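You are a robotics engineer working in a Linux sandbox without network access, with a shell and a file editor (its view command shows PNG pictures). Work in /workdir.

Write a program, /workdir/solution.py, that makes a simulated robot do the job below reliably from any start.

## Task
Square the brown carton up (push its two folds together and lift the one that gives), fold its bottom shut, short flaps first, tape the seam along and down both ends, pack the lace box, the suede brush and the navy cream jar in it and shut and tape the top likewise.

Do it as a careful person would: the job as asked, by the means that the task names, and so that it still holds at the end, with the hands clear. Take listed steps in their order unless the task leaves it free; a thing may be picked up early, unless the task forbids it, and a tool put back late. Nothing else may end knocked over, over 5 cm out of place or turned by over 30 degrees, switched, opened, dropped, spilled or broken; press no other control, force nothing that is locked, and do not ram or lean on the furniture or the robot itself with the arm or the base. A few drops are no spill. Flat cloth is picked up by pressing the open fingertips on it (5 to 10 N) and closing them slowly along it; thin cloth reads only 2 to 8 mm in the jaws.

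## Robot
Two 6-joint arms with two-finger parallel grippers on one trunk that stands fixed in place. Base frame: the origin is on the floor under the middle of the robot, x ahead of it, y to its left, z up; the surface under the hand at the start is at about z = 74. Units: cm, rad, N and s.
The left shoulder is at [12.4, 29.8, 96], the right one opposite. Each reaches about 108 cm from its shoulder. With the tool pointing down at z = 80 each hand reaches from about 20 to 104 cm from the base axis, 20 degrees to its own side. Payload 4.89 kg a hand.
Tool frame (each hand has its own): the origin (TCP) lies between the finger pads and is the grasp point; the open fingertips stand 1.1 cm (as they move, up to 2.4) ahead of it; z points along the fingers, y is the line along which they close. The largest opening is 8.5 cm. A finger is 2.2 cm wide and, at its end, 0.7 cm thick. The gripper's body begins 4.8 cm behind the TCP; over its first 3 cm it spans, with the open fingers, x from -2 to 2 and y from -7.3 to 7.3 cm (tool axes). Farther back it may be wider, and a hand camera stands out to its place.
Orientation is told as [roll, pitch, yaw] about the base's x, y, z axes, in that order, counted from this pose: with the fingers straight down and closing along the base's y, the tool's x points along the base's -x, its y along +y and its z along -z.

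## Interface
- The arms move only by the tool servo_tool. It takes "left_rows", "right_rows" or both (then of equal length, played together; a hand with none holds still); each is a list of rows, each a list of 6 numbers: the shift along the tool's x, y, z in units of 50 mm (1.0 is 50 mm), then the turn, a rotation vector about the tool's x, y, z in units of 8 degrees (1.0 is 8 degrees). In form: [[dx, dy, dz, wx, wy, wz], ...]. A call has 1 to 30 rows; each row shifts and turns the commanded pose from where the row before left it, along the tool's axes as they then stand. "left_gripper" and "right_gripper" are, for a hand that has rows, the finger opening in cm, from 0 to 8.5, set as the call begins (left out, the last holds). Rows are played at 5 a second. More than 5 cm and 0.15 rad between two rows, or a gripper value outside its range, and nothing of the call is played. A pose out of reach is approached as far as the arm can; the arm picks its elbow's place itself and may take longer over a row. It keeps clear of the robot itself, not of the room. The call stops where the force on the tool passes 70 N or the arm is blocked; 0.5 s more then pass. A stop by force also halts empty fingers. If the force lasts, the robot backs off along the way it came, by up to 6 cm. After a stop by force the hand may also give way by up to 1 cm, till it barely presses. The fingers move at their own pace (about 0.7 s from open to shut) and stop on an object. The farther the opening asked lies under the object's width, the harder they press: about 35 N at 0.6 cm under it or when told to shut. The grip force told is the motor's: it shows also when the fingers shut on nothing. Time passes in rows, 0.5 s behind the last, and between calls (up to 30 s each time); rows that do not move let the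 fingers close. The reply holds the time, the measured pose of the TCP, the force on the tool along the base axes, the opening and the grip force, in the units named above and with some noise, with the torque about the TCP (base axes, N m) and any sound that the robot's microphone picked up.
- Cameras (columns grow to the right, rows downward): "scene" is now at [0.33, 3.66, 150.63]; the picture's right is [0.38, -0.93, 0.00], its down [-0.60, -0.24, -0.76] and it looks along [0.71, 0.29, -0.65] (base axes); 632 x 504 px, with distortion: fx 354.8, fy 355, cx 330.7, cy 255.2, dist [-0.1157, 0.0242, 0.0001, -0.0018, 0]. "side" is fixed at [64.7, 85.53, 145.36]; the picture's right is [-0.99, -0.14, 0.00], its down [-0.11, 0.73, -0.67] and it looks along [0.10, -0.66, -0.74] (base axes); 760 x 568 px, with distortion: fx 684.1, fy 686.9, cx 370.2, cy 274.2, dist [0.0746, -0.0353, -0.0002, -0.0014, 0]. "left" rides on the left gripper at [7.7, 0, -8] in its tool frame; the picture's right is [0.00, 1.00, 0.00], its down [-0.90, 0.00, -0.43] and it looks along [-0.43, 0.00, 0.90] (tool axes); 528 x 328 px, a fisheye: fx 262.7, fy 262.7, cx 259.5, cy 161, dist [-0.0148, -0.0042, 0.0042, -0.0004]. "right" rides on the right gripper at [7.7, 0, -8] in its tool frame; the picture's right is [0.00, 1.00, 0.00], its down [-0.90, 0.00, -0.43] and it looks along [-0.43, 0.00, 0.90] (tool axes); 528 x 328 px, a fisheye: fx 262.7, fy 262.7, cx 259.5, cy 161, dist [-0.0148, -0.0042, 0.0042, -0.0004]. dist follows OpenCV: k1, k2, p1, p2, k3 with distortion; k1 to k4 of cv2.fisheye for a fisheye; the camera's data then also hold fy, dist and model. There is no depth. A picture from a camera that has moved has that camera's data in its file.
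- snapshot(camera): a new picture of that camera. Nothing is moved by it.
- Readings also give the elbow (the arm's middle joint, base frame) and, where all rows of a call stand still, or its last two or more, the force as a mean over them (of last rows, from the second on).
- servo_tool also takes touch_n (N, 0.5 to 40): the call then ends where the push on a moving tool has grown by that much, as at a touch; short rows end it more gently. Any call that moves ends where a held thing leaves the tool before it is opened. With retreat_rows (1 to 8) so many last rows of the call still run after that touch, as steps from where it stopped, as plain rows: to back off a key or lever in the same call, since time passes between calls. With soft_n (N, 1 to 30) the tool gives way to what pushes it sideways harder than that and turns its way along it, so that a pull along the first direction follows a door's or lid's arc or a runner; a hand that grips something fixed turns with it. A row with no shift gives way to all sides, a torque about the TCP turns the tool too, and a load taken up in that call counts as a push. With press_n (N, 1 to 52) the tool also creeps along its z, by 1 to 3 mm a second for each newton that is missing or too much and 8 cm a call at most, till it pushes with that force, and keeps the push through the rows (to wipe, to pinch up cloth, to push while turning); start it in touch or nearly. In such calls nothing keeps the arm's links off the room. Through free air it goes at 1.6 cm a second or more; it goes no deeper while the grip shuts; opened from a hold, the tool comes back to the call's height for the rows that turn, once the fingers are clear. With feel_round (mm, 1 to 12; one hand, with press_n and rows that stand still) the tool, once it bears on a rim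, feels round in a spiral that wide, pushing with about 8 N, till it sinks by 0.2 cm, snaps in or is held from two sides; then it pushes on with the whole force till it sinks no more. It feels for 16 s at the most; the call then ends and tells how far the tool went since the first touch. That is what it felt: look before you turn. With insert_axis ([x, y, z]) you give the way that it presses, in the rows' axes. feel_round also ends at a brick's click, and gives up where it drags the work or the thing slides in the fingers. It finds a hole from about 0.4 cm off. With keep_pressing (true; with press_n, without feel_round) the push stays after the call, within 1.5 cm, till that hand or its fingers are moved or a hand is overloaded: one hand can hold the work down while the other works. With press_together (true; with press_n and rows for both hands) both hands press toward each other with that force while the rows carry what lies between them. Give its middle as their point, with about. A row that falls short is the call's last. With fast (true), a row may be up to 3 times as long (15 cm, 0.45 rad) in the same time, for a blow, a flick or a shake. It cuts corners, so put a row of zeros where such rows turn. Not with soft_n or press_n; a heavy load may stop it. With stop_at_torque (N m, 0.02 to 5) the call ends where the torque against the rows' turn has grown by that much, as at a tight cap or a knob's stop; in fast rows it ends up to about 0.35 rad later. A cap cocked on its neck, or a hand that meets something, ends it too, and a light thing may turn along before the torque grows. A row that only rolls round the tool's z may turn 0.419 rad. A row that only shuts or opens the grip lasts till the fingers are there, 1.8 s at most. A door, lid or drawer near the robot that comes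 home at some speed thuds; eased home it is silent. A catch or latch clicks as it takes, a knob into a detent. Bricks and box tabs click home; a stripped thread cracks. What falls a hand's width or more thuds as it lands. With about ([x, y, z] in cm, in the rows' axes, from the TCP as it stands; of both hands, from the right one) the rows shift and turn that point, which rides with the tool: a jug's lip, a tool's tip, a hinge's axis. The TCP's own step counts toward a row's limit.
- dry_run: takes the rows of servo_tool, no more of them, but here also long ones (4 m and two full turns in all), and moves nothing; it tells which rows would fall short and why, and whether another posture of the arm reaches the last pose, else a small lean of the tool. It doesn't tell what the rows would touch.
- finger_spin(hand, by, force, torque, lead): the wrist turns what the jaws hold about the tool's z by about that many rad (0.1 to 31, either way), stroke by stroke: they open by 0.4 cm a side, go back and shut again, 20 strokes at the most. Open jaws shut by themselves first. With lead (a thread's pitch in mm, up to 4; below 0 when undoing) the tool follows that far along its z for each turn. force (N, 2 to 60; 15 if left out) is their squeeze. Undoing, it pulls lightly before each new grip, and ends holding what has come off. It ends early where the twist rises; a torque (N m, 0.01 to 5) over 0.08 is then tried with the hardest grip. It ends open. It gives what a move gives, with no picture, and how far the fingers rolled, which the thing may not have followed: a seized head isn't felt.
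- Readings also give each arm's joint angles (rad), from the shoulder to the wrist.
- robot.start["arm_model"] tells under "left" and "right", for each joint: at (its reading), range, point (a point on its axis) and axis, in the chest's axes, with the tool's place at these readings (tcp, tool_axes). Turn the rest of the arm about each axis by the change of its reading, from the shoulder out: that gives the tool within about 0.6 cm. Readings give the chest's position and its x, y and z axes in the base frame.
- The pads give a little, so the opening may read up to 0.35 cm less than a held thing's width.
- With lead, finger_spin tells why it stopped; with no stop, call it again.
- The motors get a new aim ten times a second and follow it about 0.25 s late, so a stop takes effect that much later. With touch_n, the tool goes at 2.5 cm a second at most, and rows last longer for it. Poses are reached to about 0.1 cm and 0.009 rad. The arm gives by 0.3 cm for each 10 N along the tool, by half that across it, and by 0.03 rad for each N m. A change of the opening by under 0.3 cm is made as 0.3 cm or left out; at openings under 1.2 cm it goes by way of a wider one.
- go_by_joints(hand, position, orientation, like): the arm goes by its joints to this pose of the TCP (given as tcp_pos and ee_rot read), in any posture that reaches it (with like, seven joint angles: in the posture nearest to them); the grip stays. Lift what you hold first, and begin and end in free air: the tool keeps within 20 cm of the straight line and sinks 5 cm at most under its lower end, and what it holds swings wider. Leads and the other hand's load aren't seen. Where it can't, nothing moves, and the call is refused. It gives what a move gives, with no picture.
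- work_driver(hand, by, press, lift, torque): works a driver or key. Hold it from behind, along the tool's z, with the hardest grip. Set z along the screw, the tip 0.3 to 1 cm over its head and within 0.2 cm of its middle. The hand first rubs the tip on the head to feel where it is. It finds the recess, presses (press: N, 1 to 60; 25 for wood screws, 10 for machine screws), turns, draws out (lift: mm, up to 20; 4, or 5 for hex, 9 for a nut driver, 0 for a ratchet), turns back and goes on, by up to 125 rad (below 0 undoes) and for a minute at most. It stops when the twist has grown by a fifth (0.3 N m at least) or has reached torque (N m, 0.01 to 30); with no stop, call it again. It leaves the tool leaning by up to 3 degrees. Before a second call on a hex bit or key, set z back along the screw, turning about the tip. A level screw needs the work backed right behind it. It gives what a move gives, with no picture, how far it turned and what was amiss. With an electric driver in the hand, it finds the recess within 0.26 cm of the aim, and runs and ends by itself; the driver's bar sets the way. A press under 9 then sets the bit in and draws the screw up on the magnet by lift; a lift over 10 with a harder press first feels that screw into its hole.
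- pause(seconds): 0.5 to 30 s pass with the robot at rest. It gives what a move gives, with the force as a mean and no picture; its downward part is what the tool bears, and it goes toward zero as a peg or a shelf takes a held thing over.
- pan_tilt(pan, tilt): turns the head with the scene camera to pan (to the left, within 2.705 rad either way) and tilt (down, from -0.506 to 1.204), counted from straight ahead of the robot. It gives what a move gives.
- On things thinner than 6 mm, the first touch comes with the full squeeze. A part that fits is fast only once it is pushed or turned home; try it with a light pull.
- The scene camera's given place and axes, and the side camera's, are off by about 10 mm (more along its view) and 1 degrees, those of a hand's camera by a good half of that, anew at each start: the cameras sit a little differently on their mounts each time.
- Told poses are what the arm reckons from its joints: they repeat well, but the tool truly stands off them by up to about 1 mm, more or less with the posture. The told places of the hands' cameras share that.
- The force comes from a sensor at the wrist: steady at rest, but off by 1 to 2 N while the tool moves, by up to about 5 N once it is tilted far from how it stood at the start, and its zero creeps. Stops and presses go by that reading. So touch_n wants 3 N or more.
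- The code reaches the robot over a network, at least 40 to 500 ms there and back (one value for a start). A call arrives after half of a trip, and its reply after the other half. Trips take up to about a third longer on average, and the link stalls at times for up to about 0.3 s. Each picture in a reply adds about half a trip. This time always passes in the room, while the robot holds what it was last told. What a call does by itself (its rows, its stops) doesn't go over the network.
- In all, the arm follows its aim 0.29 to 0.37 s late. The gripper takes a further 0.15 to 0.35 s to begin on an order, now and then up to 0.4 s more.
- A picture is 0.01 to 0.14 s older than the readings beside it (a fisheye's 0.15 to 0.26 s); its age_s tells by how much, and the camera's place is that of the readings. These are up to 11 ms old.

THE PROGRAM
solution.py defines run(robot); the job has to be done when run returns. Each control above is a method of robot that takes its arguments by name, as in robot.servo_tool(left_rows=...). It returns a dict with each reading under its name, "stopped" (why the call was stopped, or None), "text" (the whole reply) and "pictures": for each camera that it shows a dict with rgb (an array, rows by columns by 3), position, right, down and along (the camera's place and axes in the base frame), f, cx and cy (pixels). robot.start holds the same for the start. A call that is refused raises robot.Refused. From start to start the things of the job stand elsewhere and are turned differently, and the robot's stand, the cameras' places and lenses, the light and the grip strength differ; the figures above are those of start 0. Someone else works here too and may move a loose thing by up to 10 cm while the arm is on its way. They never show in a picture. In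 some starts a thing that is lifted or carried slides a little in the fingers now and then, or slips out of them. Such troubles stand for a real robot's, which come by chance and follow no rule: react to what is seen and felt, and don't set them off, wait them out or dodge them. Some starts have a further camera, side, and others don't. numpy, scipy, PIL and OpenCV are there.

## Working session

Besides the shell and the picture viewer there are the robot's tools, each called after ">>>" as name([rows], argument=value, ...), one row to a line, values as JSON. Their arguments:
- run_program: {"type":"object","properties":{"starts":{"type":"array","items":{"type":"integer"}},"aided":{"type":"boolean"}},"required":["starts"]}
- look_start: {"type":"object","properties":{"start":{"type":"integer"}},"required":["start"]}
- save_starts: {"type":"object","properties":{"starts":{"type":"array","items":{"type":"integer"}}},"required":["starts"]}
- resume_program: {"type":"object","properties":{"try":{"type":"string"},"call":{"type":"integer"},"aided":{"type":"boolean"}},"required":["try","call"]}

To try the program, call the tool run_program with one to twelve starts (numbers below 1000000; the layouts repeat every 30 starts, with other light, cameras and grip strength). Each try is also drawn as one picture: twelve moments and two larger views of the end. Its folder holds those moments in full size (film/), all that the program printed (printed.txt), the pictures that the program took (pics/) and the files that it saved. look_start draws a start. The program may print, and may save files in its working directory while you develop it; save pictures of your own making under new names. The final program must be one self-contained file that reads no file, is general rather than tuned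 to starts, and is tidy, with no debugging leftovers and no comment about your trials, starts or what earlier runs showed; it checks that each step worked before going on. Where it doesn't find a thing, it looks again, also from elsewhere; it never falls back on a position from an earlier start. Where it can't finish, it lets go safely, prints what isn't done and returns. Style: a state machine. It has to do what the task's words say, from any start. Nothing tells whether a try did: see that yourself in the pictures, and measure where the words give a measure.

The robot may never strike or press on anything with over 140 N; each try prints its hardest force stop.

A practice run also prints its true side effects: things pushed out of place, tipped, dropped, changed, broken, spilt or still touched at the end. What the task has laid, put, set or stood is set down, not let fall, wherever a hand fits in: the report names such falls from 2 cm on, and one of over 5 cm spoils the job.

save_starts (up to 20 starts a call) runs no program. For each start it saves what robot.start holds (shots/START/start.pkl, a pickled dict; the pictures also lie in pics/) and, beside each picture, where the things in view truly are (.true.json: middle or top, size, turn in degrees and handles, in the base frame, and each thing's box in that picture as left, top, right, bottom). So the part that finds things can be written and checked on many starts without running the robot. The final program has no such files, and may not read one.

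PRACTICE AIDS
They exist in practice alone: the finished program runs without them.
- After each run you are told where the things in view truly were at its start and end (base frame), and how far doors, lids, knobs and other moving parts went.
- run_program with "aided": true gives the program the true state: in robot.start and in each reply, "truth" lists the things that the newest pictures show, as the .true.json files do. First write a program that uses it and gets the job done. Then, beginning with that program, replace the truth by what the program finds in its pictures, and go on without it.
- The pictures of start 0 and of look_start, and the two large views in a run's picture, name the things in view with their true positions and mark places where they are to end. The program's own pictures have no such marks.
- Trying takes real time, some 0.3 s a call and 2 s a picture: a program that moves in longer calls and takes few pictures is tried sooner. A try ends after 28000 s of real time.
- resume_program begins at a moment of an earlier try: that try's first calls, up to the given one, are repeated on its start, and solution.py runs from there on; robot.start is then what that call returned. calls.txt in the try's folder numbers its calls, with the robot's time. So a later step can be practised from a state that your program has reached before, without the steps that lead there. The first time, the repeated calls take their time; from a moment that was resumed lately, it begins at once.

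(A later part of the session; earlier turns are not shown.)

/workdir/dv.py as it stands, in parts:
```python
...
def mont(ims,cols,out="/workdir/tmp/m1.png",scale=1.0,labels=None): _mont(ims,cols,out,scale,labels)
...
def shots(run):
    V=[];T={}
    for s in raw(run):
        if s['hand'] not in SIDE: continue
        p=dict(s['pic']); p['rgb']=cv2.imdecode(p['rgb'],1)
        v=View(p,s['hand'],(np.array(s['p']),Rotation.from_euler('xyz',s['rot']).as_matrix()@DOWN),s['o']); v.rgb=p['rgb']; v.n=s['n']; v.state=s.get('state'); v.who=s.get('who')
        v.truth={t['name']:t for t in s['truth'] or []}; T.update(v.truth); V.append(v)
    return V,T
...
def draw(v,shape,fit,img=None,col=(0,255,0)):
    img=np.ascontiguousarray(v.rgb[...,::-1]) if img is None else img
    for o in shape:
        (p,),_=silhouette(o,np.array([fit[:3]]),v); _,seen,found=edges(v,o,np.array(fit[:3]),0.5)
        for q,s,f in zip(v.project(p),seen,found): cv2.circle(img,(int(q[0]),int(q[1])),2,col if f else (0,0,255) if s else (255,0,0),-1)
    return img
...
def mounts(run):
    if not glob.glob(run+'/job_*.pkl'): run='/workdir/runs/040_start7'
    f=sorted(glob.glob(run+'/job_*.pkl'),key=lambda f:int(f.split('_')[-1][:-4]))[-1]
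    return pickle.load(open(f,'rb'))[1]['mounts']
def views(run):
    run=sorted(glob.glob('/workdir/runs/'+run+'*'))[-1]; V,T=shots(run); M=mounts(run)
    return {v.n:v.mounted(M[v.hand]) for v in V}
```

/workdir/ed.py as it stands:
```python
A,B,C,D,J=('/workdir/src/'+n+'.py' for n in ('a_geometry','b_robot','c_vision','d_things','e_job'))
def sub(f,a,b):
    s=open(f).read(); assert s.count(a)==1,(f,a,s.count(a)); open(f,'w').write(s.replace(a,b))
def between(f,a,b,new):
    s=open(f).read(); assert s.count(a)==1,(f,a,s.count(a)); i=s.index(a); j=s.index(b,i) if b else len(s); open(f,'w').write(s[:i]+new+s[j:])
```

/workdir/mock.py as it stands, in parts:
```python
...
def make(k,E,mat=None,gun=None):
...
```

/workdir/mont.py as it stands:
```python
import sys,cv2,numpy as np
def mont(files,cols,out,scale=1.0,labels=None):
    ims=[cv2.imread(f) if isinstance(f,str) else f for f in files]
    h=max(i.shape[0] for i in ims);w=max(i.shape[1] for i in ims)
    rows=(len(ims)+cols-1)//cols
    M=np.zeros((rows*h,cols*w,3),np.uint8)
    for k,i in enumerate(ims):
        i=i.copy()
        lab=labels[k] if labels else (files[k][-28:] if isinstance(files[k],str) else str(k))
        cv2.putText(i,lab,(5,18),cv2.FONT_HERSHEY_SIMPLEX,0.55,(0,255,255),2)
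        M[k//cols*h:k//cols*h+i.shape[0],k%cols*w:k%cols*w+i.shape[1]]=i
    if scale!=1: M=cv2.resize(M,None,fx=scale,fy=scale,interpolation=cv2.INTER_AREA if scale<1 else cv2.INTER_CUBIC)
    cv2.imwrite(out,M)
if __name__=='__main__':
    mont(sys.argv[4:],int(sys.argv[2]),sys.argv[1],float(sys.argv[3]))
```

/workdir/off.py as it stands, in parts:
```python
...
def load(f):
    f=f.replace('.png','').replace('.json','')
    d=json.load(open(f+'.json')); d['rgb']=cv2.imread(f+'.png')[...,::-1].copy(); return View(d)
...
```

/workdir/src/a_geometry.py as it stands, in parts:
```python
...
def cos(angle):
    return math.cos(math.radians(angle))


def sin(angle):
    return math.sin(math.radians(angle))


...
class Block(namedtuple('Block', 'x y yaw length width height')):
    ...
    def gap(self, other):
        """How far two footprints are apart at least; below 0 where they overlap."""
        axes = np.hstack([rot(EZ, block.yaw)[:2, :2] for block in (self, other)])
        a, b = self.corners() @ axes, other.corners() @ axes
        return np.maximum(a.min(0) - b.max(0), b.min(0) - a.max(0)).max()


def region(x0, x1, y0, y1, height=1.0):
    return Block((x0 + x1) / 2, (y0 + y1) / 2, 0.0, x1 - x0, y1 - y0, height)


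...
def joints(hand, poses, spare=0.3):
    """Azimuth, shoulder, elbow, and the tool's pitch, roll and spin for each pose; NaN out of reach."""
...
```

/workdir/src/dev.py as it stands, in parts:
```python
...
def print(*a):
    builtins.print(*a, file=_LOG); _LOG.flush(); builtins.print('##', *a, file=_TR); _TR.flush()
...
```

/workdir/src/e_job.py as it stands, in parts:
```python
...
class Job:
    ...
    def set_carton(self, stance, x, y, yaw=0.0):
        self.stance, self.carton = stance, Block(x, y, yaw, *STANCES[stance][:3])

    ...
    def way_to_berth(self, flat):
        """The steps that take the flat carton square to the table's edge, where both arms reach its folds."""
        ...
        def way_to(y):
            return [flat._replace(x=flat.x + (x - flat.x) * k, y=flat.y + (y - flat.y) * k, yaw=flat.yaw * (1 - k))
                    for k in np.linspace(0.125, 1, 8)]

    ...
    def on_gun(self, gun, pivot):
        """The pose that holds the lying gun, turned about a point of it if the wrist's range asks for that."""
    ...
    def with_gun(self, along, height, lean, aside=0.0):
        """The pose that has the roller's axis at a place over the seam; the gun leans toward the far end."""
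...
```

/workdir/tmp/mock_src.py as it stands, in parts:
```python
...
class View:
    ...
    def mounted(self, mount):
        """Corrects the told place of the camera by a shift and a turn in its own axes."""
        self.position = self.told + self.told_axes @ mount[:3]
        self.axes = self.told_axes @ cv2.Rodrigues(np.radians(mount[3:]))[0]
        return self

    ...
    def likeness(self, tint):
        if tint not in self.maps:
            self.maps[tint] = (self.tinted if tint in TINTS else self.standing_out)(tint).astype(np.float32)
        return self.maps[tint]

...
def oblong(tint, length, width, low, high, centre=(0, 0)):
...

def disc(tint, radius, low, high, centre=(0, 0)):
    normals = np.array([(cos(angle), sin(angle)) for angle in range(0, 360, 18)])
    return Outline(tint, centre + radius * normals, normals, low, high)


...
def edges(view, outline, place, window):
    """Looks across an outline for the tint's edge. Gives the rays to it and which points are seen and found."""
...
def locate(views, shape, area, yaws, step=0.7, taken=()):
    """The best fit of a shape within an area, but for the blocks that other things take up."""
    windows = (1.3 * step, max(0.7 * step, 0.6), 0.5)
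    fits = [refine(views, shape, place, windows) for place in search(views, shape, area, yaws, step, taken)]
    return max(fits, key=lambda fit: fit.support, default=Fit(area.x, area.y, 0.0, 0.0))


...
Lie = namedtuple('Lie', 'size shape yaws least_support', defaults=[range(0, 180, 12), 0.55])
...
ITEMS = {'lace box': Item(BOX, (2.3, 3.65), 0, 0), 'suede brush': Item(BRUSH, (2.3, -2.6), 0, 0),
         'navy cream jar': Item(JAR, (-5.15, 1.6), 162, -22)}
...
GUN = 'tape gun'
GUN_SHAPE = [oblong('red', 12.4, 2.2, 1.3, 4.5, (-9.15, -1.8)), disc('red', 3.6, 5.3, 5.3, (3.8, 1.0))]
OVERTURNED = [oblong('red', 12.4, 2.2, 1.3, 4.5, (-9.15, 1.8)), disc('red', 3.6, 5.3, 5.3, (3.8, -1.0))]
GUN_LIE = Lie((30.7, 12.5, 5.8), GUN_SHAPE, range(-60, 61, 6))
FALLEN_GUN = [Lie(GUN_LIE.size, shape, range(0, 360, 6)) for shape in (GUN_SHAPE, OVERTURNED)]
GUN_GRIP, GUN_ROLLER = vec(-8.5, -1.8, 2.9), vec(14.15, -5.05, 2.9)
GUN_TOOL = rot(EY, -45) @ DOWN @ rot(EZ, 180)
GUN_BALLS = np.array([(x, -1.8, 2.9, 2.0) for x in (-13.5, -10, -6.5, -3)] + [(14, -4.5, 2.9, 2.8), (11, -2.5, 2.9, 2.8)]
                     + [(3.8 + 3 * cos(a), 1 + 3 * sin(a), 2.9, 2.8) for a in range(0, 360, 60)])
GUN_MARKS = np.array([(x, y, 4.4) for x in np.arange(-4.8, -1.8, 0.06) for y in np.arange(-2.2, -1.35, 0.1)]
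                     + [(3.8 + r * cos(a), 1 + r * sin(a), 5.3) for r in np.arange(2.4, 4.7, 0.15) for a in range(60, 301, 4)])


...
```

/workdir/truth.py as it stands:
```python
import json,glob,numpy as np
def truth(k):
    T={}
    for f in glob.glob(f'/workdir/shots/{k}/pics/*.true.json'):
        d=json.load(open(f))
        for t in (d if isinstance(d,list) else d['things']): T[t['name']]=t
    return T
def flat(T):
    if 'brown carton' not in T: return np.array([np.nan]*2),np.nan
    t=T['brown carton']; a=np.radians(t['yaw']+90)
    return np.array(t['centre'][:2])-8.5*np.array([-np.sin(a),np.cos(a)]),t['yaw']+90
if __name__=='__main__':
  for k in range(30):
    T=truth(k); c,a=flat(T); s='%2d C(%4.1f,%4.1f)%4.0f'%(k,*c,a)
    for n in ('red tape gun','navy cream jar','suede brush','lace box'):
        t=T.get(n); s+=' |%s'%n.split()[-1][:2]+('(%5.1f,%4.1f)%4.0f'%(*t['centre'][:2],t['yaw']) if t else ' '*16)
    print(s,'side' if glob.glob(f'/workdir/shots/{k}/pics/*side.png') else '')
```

View /workdir/tmp/m1.png

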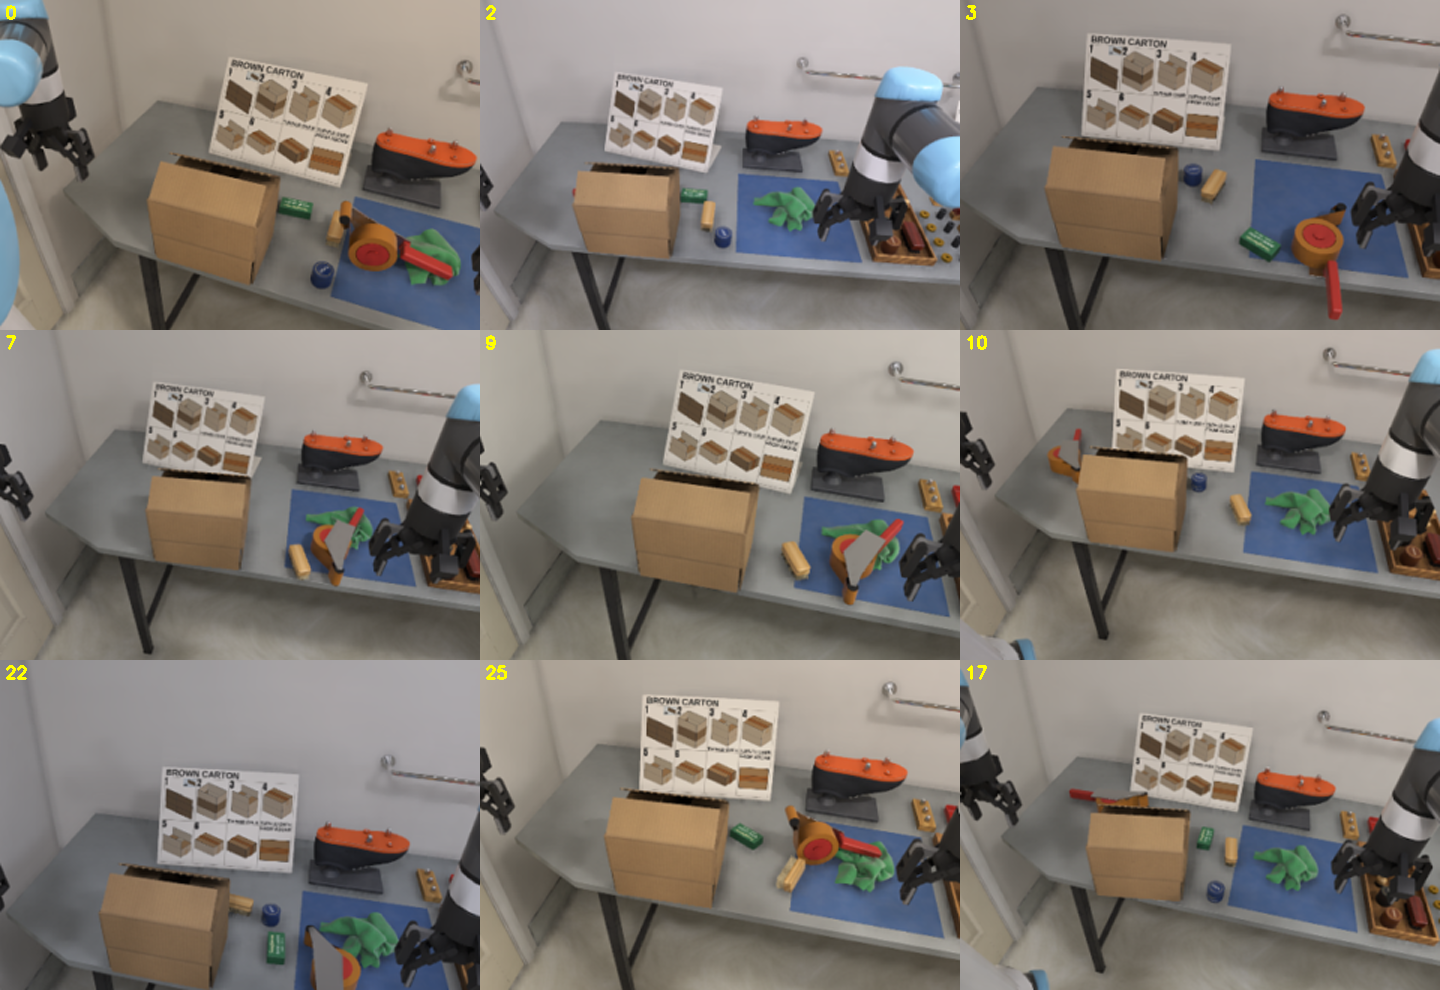

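```bash
cd /workdir && grep -B4 -A1 "slipped" runs/052_start9/trace.txt | grep -v PIC | cut -c1-175 | head -22; grep -A3 "jam" runs/052_start9/trace.txt | cut -c1-200 | head -3;  grep -B22 "jam" runs/052_start9/trace.txt | grep -v "travel" | cut -c1-260 | tail -14; python3 - <<'E'
import pickle
d=pickle.load(open('/workdir/runs/052_start20/job_53.pkl','rb'))[1]
print(d['things'],d['station'],d['edge'])
E
```

```text
84 t210 relocate:1039>pick:1114>servo:1751 14 L(98.5,6.9,76.9) F(-0.4,-1.3,1.2) o7.0 
85 t212 pick:1119>grip:254>servo:1751 1 L(98.6,6.9,76.9) F(-0.7,-1.3,1.7) o4.1 
86 t213 relocate:1039>pick:1124>servo:1751 4 L(98.7,6.8,82.4) F(-0.3,-0.4,0.7) o4.1 
87 t216 put:1139>travel:355>servo:1751 26 L(97.9,19.8,86.1) F(0.4,0.3,0.0) o1.4 STOP stopped in row 11 (left hand): the held thing left the tool; the comma heard: thud stopped
## gather: the lace box has slipped out of the fingers
## [87 t216 cpu20] gather flat (73.3,28.6,0.0) bbf0 btf0 bw178 fbf0 ftf0 lbf0 ltf0 lw2 rbf0 rtf-0 rw2
--
92 t232 relocate:1039>pick:1114>servo:1751 15 L(97.3,17.0,76.8) F(-0.4,0.2,0.4) o7.0 
93 t234 pick:1119>grip:254>servo:1751 1 L(97.3,17.1,76.8) F(-0.3,-0.4,-0.2) o4.1 
94 t235 relocate:1039>pick:1124>servo:1751 4 L(97.3,17.1,82.3) F(0.0,0.1,-0.4) o4.1 
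95 t240 put:1139>travel:355>servo:1751 22 L(93.4,37.9,85.4) F(-0.7,0.5,-0.9) o1.4 STOP stopped in row 20 (left hand): the held thing left the tool; the comma heard: thud stopp
## gather: the lace box has slipped out of the fingers
## [95 t240 cpu23] gather flat (73.3,28.6,0.0) bbf0 btf0 bw178 fbf0 ftf0 lbf0 ltf0 lw2 rbf0 rtf-0 rw2
--
182 t469 take_gun:1376>grasp_gun:1357>servo:1755 5 L(90.7,58.6,83.9) F(-0.3,-1.5,-3.1) o2.3 R(79.7,22.4,94.7) F(-1.5,1.0,14.6) o0.0 
## [182 t469 cpu30] tape bottom shut (80.2,22.6,-1.0) bbf90 btf2 bw88 fbf86 ftf-0 lbf94 ltf0 lw92 rbf90 rtf-0 rw92
183 t472 tape:1393>travel:355>servo:1755 30 L(90.8,64.3,103.3) F(-0.2,-2.1,2.1) o0.0 R(79.7,22.4,95.0) F(-0.6,1.1,8.4) o0.0 STOP stopped in row 11 (left hand): the held thing 
## tape: the tape gun has slipped out of the fingers
## [183 t472 cpu31] take_gun bottom shut (80.2,22.6,-1.0) -0 bbf88 btf2 bw88 fbf84 ftf-0 lbf94 ltf0 lw92 rbf90 rtf-0 rw92
--
233 t604 tape:1398>servo:1757 8 L(80.2,-3.9,107.8) F(-0.6,-1.1,1.5) o4.0 R(78.1,22.2,94.7) F(-0.2,0.4,14.5) o0.0  heard: thud
234 t606 tape:1398>servo:1758 8 L(80.1,-3.9,107.8) F(-0.9,-1.3,1.6) o0.0 R(78.1,22.2,94.7) F(-0.2,0.1,14.6) o0.0 
## long_flaps: the long flaps jam
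142 t364 recover:1617>draw_back:1606>servo:1751 2 L(88.6,24.2,104.0) F(-0.1,-0.2,-1.2) o0.0 
143 t365 recover:1617>draw_back:1606>servo:1751 2 L(88.6,24.2,107.0) F(0.2,0.3,-0.9) o0.0 
123 t307 stand:1242>tip:1227>servo:1751 4 L(71.7,33.1,84.2) F(0.2,8.0,0.7) o6.0 R(72.9,4.7,84.2) F(0.5,-9.0,4.3) o6.0 
124 t312 stand:1242>tip:1232>servo:1751 19 L(80.8,36.4,90.6) F(0.5,9.5,-2.1) o6.0 R(80.7,7.9,90.5) F(-1.5,-8.8,1.2) o6.0 
125 t313 stand:1242>tip:1233>servo:1751 10 L(80.7,36.4,89.6) F(0.3,2.5,-2.7) o6.0 R(80.8,7.9,89.5) F(-1.8,-1.5,0.8) o6.0 STOP stopped in row 6 (left hand): the force on the tool changed by as much
126 t315 stand:1242>tip:1234>servo:1751 7 L(80.7,41.5,91.7) F(0.3,1.0,-2.3) o6.0 R(80.8,2.9,91.6) F(-1.7,0.5,1.9) o6.0 
## [126 t315 cpu25] short_flaps bottom open (79.4,22.2,0.0) bbf0 btf0 bw90 fbf0 ftf1 lbf0 ltf0 lw90 rbf0 rtf-0 rw90
128 look:834>picture:816>picture:359 PIC left bbf0 btf0 bw90 fbf0 ftf1 lbf0 ltf0 lw90 rbf0 rtf-0 rw90 box(93.2,37.1,75.3)-95/0 inside(79.4,22.2,92.1)-90/ brush(78.7,-4.0,76.1)30/2 jar(98.3,26.0,76.1)-142/0
131 t332 short_flaps:1277>servo:1751 24 L(81.5,32.2,90.8) F(0.6,-2.8,2.3) o0.0 R(80.9,12.4,90.6) F(-1.5,3.4,3.6) o0.0 
132 t335 short_flaps:1279>servo:1751 11 L(78.5,39.1,102.0) F(0.5,0.2,-0.7) o0.0 R(78.0,5.5,102.0) F(-0.7,0.9,1.4) o0.0 
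## [132 t335 cpu26] long_flaps bottom open (79.6,22.3,0.5) bbf-2 btf0 bw92 fbf-2 ftf1 lbf90 ltf0 lw88 rbf82 rtf-0 rw88
135 look:834>picture:816>picture:359 PIC left bbf-2 btf0 bw92 fbf-2 ftf1 lbf90 ltf0 lw88 rbf82 rtf-0 rw88 box(93.2,37.1,75.3)-95/0 inside(79.5,22.3,92.1)-91/ brush(78.7,-4.0,76.1)30/2 jar(98.3,26.0,76.1)-142/0
139 t357 fresh:1774>long_flaps:1304>servo:1751 8 L(91.4,24.1,101.1) F(0.1,2.1,3.8) o0.0 R(65.6,22.8,99.5) F(-0.2,0.5,4.0) o0.0 
140 t362 fresh:1774>long_flaps:1306>servo:1751 27 L(86.3,24.4,101.0) F(5.5,0.6,-1.6) o0.0 R(70.7,22.8,99.7) F(-5.9,-0.7,3.1) o0.0 STOP stopped in row 20 (left hand): the force on the tool changed by as muc
141 t363 fresh:1774>long_flaps:1307>servo:1751 3 L(88.7,24.2,101.0) F(0.2,0.3,-0.4) o0.0 R(68.4,22.8,99.7) F(-0.2,0.5,3.3) o0.0 
## long_flaps: the long flaps jam
{'lace box': ('Block', (np.float64(97.02915614921473), np.float64(-1.6875239327483922), np.float64(122.27550775120093), 8.5, 4.2, 2.6)), 'suede brush': ('Block', (np.float64(88.07464699917577), np.float64(-1.685724245749387), np.float64(81.42100825239461), 10.0, 3.6, 4.0)), 'navy cream jar': ('Block', (np.float64(78.30448589837775), np.float64(7.626759077355344), np.float64(0.0008075535905521928), 4.8, 4.8, 4.2)), 'tape gun': ('Block', (np.float64(91.19449121445096), np.float64(61.412788112986725), np.float64(2.2174825793646606), 30.7, 12.5, 5.8))} [74.2        27.67790181] 63.70000000000022
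```

```bash
cd /workdir && cat > tmp/g3.py <<'E'
import sys; sys.path.insert(0,'/workdir')
from dv import *
ims=[];L=[]
for k in (0,2,7,9,10,22,25,17):
    V=views('052_start%d'%k); ks=[n for n in V if V[n].state=='return_gun']
    if k==9: ks=[n for n in ks if n>235]
    def red(n):
        v=V[n]; m=cv2.erode((v.likeness('red')>0.5).astype(np.uint8),np.ones((3,3)))*(v.seen>0); y,x=np.indices(m.shape)
        return (m*np.exp(-((x-260)**2+(y-130)**2)/120**2)).sum()
    n=max(ks[:12],key=red); ims.append(np.ascontiguousarray(V[n].rgb[:260,70:450,::-1])); L.append('%d@%d'%(k,n))
mont(ims,4,labels=L)
E
python3 tmp/g3.py; awk '$1>=140 && $1<=165' runs/052_start3/trace.txt | grep -v PIC | cut -c1-230 | grep -A8 "pick:1111\|reach" | head -16
```

```text
150 t443 return_gun:1443>release_flaps:1326>servo:1751 9 R(69.5,23.8,100.3) F(-5.8,0.1,2.3) o0.0  right hand out of reach, approached as far as the arm can: row 7 (row 7: the arm would meet the other arm; short by 1.1 cm and 0.0 r
151 t452 park:901>travel:355>servo:1751 26 L(46.1,52.0,106.3) F(-0.1,0.7,0.5) o8.5 R(69.5,23.9,100.3) F(-6.5,0.0,2.5) o0.0 
152 t458 park:901>travel:355>servo:1751 28 R(45.9,-22.0,106.0) F(0.0,0.0,0.4) o8.5 
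153 t465 look:833>travel:355>servo:1751 26 L(77.2,-13.9,101.9) F(0.2,0.3,0.5) o8.5 
155 t474 park:901>travel:355>servo:1751 26 L(46.0,52.0,105.9) F(0.2,0.2,0.5) o8.5 
156 t477 pick:1111>travel:355>servo:1751 12 R(83.0,-16.7,85.0) F(-0.5,-0.3,0.7) o5.0 
158 t482 carry_gun:1476>pick:1114>servo:1751 14 R(83.1,-16.5,78.1) F(0.0,-0.7,0.5) o5.0 
159 t488 pick:1119>grip:254>servo:1751 1 R(83.1,-16.5,78.2) F(0.5,0.0,1.3) o2.3 
160 t490 carry_gun:1476>pick:1124>servo:1751 4 R(83.1,-16.5,83.6) F(0.2,-0.5,-2.9) o2.3 
161 t495 put:1139>travel:355>servo:1751 16 R(61.6,-21.8,83.4) F(-2.7,0.1,0.5) o2.3 
162 t498 carry_gun:1477>put:1140>servo:1751 14 R(61.8,-21.8,78.8) F(-0.1,-0.5,2.0) o2.3 STOP stopped in row 12 (right hand): the force on the tool changed by as mu
163 t500 put:1144>grip:254>servo:1751 1 R(61.7,-21.7,78.7) F(0.0,-0.4,0.4) o5.0 
164 t502 carry_gun:1477>put:1145>servo:1751 3 R(61.7,-21.8,83.5) F(0.1,-0.4,0.2) o5.1 
165 t504 park:901>travel:355>servo:1751 8 R(46.0,-22.0,105.9) F(0.2,0.0,0.3) o8.5 
```

View /workdir/tmp/m1.png

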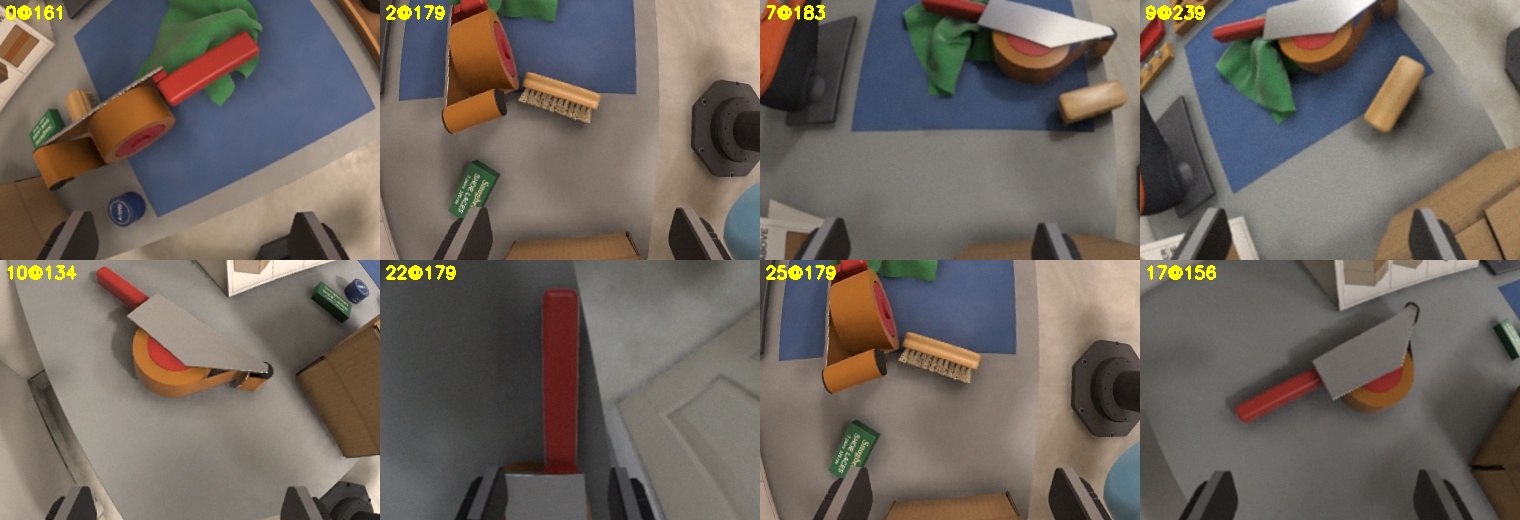

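```bash
cd /workdir && cat > tmp/e54.py <<'E'
import sys; sys.path.insert(0,'/workdir')
from ed import *
between(J,"        def merit(y):","        return way_to(max(",'''        def room(way, blocks):
            """The gap to the blocks at the end of a way, less by what the way comes nearer to them."""
            gaps = np.minimum([[step.gap(block) for block in blocks] for step in (flat, *way)], 1)
            return gaps[-1].min() + (gaps.min(0) - gaps[[0, -1]].min(0)).min()

        def merit(y):
            way, fingers = way_to(y), region(x - 4, x + 4, y + 20, y + 23.5)
            return (room(way, [self.things[name] for name in ITEMS]) + 3 * min(room(way, gun), *map(fingers.gap, gun))
                    - 0.05 * abs(y - self.station[1] - 3))

''')
E
python3 tmp/e54.py; cat > tmp/g4.py <<'E'
import sys; sys.argv=['x']; __name__='m'
exec(open('/workdir/mock.py').read())
ES=pickle.load(open('/workdir/tmp/edges.pkl','rb'))
for k in range(30):
    E,mat=ES[k]; m,job=make(k,E,mat); out=[]
    f=job.carton
    for i in range(3):
        w=job.way_to_berth(f); sweep=[n.split()[-1] for n in ITEMS if min(s.gap(job.things[n]) for s in w)<min(0.3,f.gap(job.things[n])-0.2)]
        f=w[-1]._replace(y=w[-1].y+0.4*(-1)**i); out.append('%.1f%s'%(w[-1].y,sweep or ''))
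    print(k,*out,end=' | ')
print()
E,mat=ES[8]; m,job=make(8,E,mat); job.gun_slide=np.zeros(3),np.eye(3)
print(joints('left',[job.on_gun(job.things[GUN],GUN_GRIP)]))
for st in ('bottom shut','top shut'):
    job.set_carton(st,*job.station)
    P=[job.with_gun(*a) for a in ((12,8,55,7),(0,7,25,7),(-12,7,5,7),(-17.5,2,-18),(-15.5,-5.5,-20),(19,-2,38))]
    print(np.c_[joints('left',P),[p[0] for p in P]])
E
python3 tmp/g4.py
```

```text
0 33.0 32.5 32.5 | 1 28.0 28.0 28.0 | 2 29.5 29.0 29.0 | 3 27.0 27.0 27.0 | 4 28.5 28.5 28.5 | 5 28.5 28.5 28.5 | 6 28.0 28.0 28.0 | 7 28.0 28.0 28.0 | 8 28.0 28.0 28.0 | 9 29.0 29.0 29.0 | 10 28.0 28.0 28.0 | 11 31.5 31.5 31.5 | 12 31.5 31.5 31.5 | 13 36.5 36.0 36.0 | 14 33.5 33.5 33.5 | 15 31.0 31.0 31.0 | 16 28.0 28.0 28.0 | 17 29.0['jar'] 32.0 32.0 | 18 28.0 28.0 28.0 | 19 28.0 28.0 28.0 | 20 31.5 32.0 32.0 | 21 30.5 30.5 30.5 | 22 28.5 28.0 28.0 | 23 31.5 31.5 31.5 | 24 28.0 28.0 28.0 | 25 28.5['jar'] 31.0 31.0 | 26 27.0 27.0 27.0 | 27 28.0['jar'] 28.0 28.0 | 28 30.5 30.5 30.5 | 29 28.5 28.5 28.5 | 
[[ 0.4  0.9  1.8 -0.8 -0.2  3. ]]
[[  0.7   0.4   1.5  -0.5  -1.1   0.   81.2  56.4 116.6]
 [  0.2   0.3   1.5  -0.8  -0.5   0.2  81.2  34.3 121.8]
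 [ -0.2   0.4   1.2  -0.8   0.1   0.2  81.2  14.4 122.7]
 [ -0.6   0.5   1.2  -0.6   0.6   0.2  74.2   0.1 115.4]
 [ -0.5   0.6   1.4  -0.6   0.6   0.2  74.2   1.4 107.6]
 [  0.7   0.3   1.7  -0.4  -0.9  -0.2  74.2  58.1 110.7]]
[[  0.7   0.5   1.6  -0.5  -1.1   0.   81.2  56.4 108.3]
 [  0.2   0.3   1.6  -0.8  -0.5   0.2  81.2  34.3 113.5]
 [ -0.2   0.4   1.4  -0.8   0.1   0.2  81.2  14.4 114.4]
 [ -0.6   0.6   1.3  -0.6   0.6   0.2  74.2   0.1 107.1]
 [ -0.5   0.7   1.5  -0.6   0.6   0.2  74.2   1.4  99.3]
 [  0.7   0.4   1.8  -0.4  -0.9  -0.2  74.2  58.1 102.4]]
```

```bash
cd /workdir && cat > tmp/e55.py <<'E'
import sys; sys.path.insert(0,'/workdir')
from ed import *
sub(C,"""def disc(tint, radius, low, high, centre=(0, 0)):
    normals = np.array([(cos(angle), sin(angle)) for angle in range(0, 360, 18)])
""","""def disc(tint, radius, low, high, centre=(0, 0), angles=range(0, 360, 18)):
    normals = np.array([(cos(angle), sin(angle)) for angle in angles])
""")
between(D,"OVERTURNED = [","GUN_GRIP, GUN_ROLLER",'''GUN_LIE = Lie((30.7, 12.5, 5.8), GUN_SHAPE, range(-60, 61, 6))
# After a fall it may rest on other things, and lie right side up, lie overturned or stand on its edge.
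RIGHT_SIDE_UP, OVERTURNED, ON_EDGE = FALLEN_GUN = [
    Lie(size, [part._replace(tolerance=0.6) for part in shape], range(0, 360, 8), 0.6) for size, shape in (
        (GUN_LIE.size, [*GUN_SHAPE, disc('orange', 5.25, 0.5, 5.3, (3.8, 1.0), range(0, 360, 24))]),
        (GUN_LIE.size, [oblong('red', 10.3, 2.2, 1.3, 4.5, (-10.2, 1.8)),
                        disc('orange', 5.25, 0.5, 5.3, (3.8, -1.0), range(-160, -19, 10))]),
        ((30.0, 5.8, 11.0), [oblong('red', 11.5, 3.2, 3.0, 5.0, (-8.7, 0)), oblong('orange', 10.5, 4.8, 4.0, 8.0, (3.5, 0))]))]
''')
E
python3 tmp/e55.py; cat > tmp/g5.py <<'E'
import sys; sys.path.insert(0,'/workdir')
from dv import *
import dv
ims=[];L=[]
for k,lo in ((0,139),(2,164),(3,137),(7,165),(9,235),(10,130),(22,158),(25,171),(17,132)):
    run='/workdir/runs/052_start%d'%k; Vs,_=shots(run); M=mounts(run); V={v.n:v.mounted(M[v.hand]) for v in Vs}
    ks=[n for n in V if n>lo and V[n].state=='return_gun' and 'pick' not in V[n].who][:7]; best=None
    for n in ks:
        v=V[n]; t=time.time()
        F=[locate([v],l.shape,region(55,120,-45,90),l.yaws,1.0) for l in FALLEN_GUN]; i=int(np.argmax([f.support for f in F])); f=F[i]
        if f.support>0.4: print(k,n,'cam',v.position.round(),'%.1fs'%(time.time()-t),np.array([f.support for f in F]),i,np.array(f[:3]).round(1))
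        if best is None or f.support>best[0]: best=f.support,v,i,f
    _,v,i,f=best; ims.append(draw(v,FALLEN_GUN[i].shape,f)[:,40:490]); L.append('%d@%d %d %.2f'%(k,v.n,i,f.support))
mont(ims,3,labels=L)
E
python3 tmp/g5.py
```

```text
0 141 cam [ 80.   7. 111.] 1.7s [0.   0.75 0.68] 1 [ 76.2 -28.7 277.6]
0 143 cam [ 75.  16. 109.] 1.4s [0.   0.42 0.5 ] 2 [ 75.9 -11.1  95.2]
0 145 cam [ 74.  -2. 109.] 1.8s [0.39 0.85 0.79] 1 [ 75.8 -28.9 272.2]
0 147 cam [ 71.  -0. 109.] 1.4s [0.32 0.44 0.76] 2 [76.4 -8.8 91.6]
0 149 cam [ 89.   5. 109.] 1.3s [0.71 0.5  0.54] 0 [ 70.1  -9.9 111.8]
0 151 cam [ 72. -14. 111.] 1.4s [0.32 0.41 0.86] 2 [76.2 -9.  93. ]
2 166 cam [ 90.  34. 112.] 1.4s [0.97 0.62 0.36] 0 [ 88.1  34.5 281. ]
2 168 cam [ 81.  47. 112.] 1.3s [0.77 0.51 0.62] 0 [ 88.1  34.4 281. ]
2 173 cam [ 86.  38. 112.] 1.3s [0.94 0.51 0.38] 0 [ 88.   34.4 280.8]
2 175 cam [ 86.  38. 112.] 1.4s [0.94 0.51 0.38] 0 [ 88.   34.5 280.8]
2 177 cam [ 86.  38. 112.] 1.3s [0.94 0.51 0.38] 0 [ 88.   34.5 280.9]
2 179 cam [ 86.  38. 112.] 1.3s [0.94 0.51 0.36] 0 [ 88.   34.5 280.8]
3 139 cam [ 83.   2. 113.] 1.3s [0.98 1.   0.64] 1 [ 76.2 -27.4 245.4]
3 141 cam [ 78.  12. 111.] 1.4s [0.73 0.64 0.41] 0 [ 83.8 -10.5  64.3]
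3 143 cam [ 78.  -8. 111.] 1.2s [0.92 0.82 0.6 ] 0 [ 83.9 -10.5  64.7]
3 145 cam [ 76.  -0. 111.] 1.7s [0.24 0.92 0.22] 1 [ 77.4 -27.5 249.8]
3 147 cam [ 94.   5. 111.] 1.9s [0.68 0.59 0.39] 0 [ 83.8 -10.5  65.3]
3 149 cam [ 82. -14. 113.] 1.8s [0.92 0.62 0.32] 0 [ 83.9 -10.3  65.2]
3 154 cam [ 82. -14. 113.] 1.8s [0.92 0.62 0.32] 0 [ 83.9 -10.3  65.2]
7 167 cam [ 92.  -4. 112.] 1.3s [0.41 0.54 0.37] 1 [101.7 -29.6 338. ]
7 169 cam [ 86.   5. 110.] 1.3s [0.15 0.83 0.  ] 1 [102.4 -30.3 -14.5]
7 171 cam [ 86. -13. 109.] 1.3s [0.26 0.46 0.27] 1 [ 92.9 -20.5 338.7]
9 239 cam [ 82.   5. 110.] 2.4s [0.31 0.72 0.28] 1 [ 86.7 -21.8 150.9]
9 241 cam [ 82. -14. 110.] 1.4s [0.23 0.52 0.  ] 1 [ 94.6 -23.3 327.7]
10 132 cam [ 89.  59. 111.] 1.9s [0.79 1.   0.77] 1 [ 98.4  58.1 196. ]
10 134 cam [ 84.  68. 110.] 1.9s [0.67 0.94 0.63] 1 [119.7  60.8  15.1]
10 136 cam [ 84.  49. 109.] 1.6s [0.29 0.72 0.28] 1 [ 98.2  58.  196.8]
10 142 cam [ 94.  34. 110.] 1.2s [0.35 0.61 0.28] 1 [ 95.4  57.7 194.1]
10 144 cam [ 79.  58. 110.] 1.0s [0.26 0.42 0.23] 1 [102.2  60.9  18.4]
22 160 cam [ 90.  60. 112.] 1.2s [0.83 0.87 0.55] 1 [77.3 65.1 56.7]
22 162 cam [ 84.  70. 110.] 1.3s [0.87 0.9  0.5 ] 1 [ 61.8  50.3 232.1]
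22 164 cam [ 84.  50. 110.] 1.6s [0.36 0.89 0.3 ] 1 [77.3 65.5 58.6]
22 172 cam [ 79.  57. 110.] 1.9s [0.39 0.9  0.28] 1 [77.8 65.1 54.3]
25 181 cam [ 94.   5. 110.] 1.6s [0.59 0.64 0.5 ] 1 [ 93.1 -32.2 294. ]
17 134 cam [ 85.  52. 112.] 1.7s [0.43 0.95 0.34] 1 [ 95.8  51.2 269.8]
17 136 cam [ 79.  62. 110.] 1.6s [0.37 0.87 0.35] 1 [ 95.7  51.7 269.7]
17 138 cam [ 95.  55. 112.] 1.4s [0.42 0.77 0.24] 1 [ 95.5  51.8 267. ]
17 142 cam [ 95.  55. 112.] 1.1s [0.43 0.82 0.24] 1 [ 95.6  51.1 267.5]
17 144 cam [ 90.  64. 110.] 1.1s [0.43 0.82 0.3 ] 1 [ 95.7  51.4 268.9]
17 146 cam [ 96.  55. 112.] 1.2s [0.42 0.85 0.24] 1 [ 95.6  51.1 267.5]
17 148 cam [ 90.  65. 110.] 1.5s [0.43 0.85 0.3 ] 1 [ 95.8  51.5 269. ]
```

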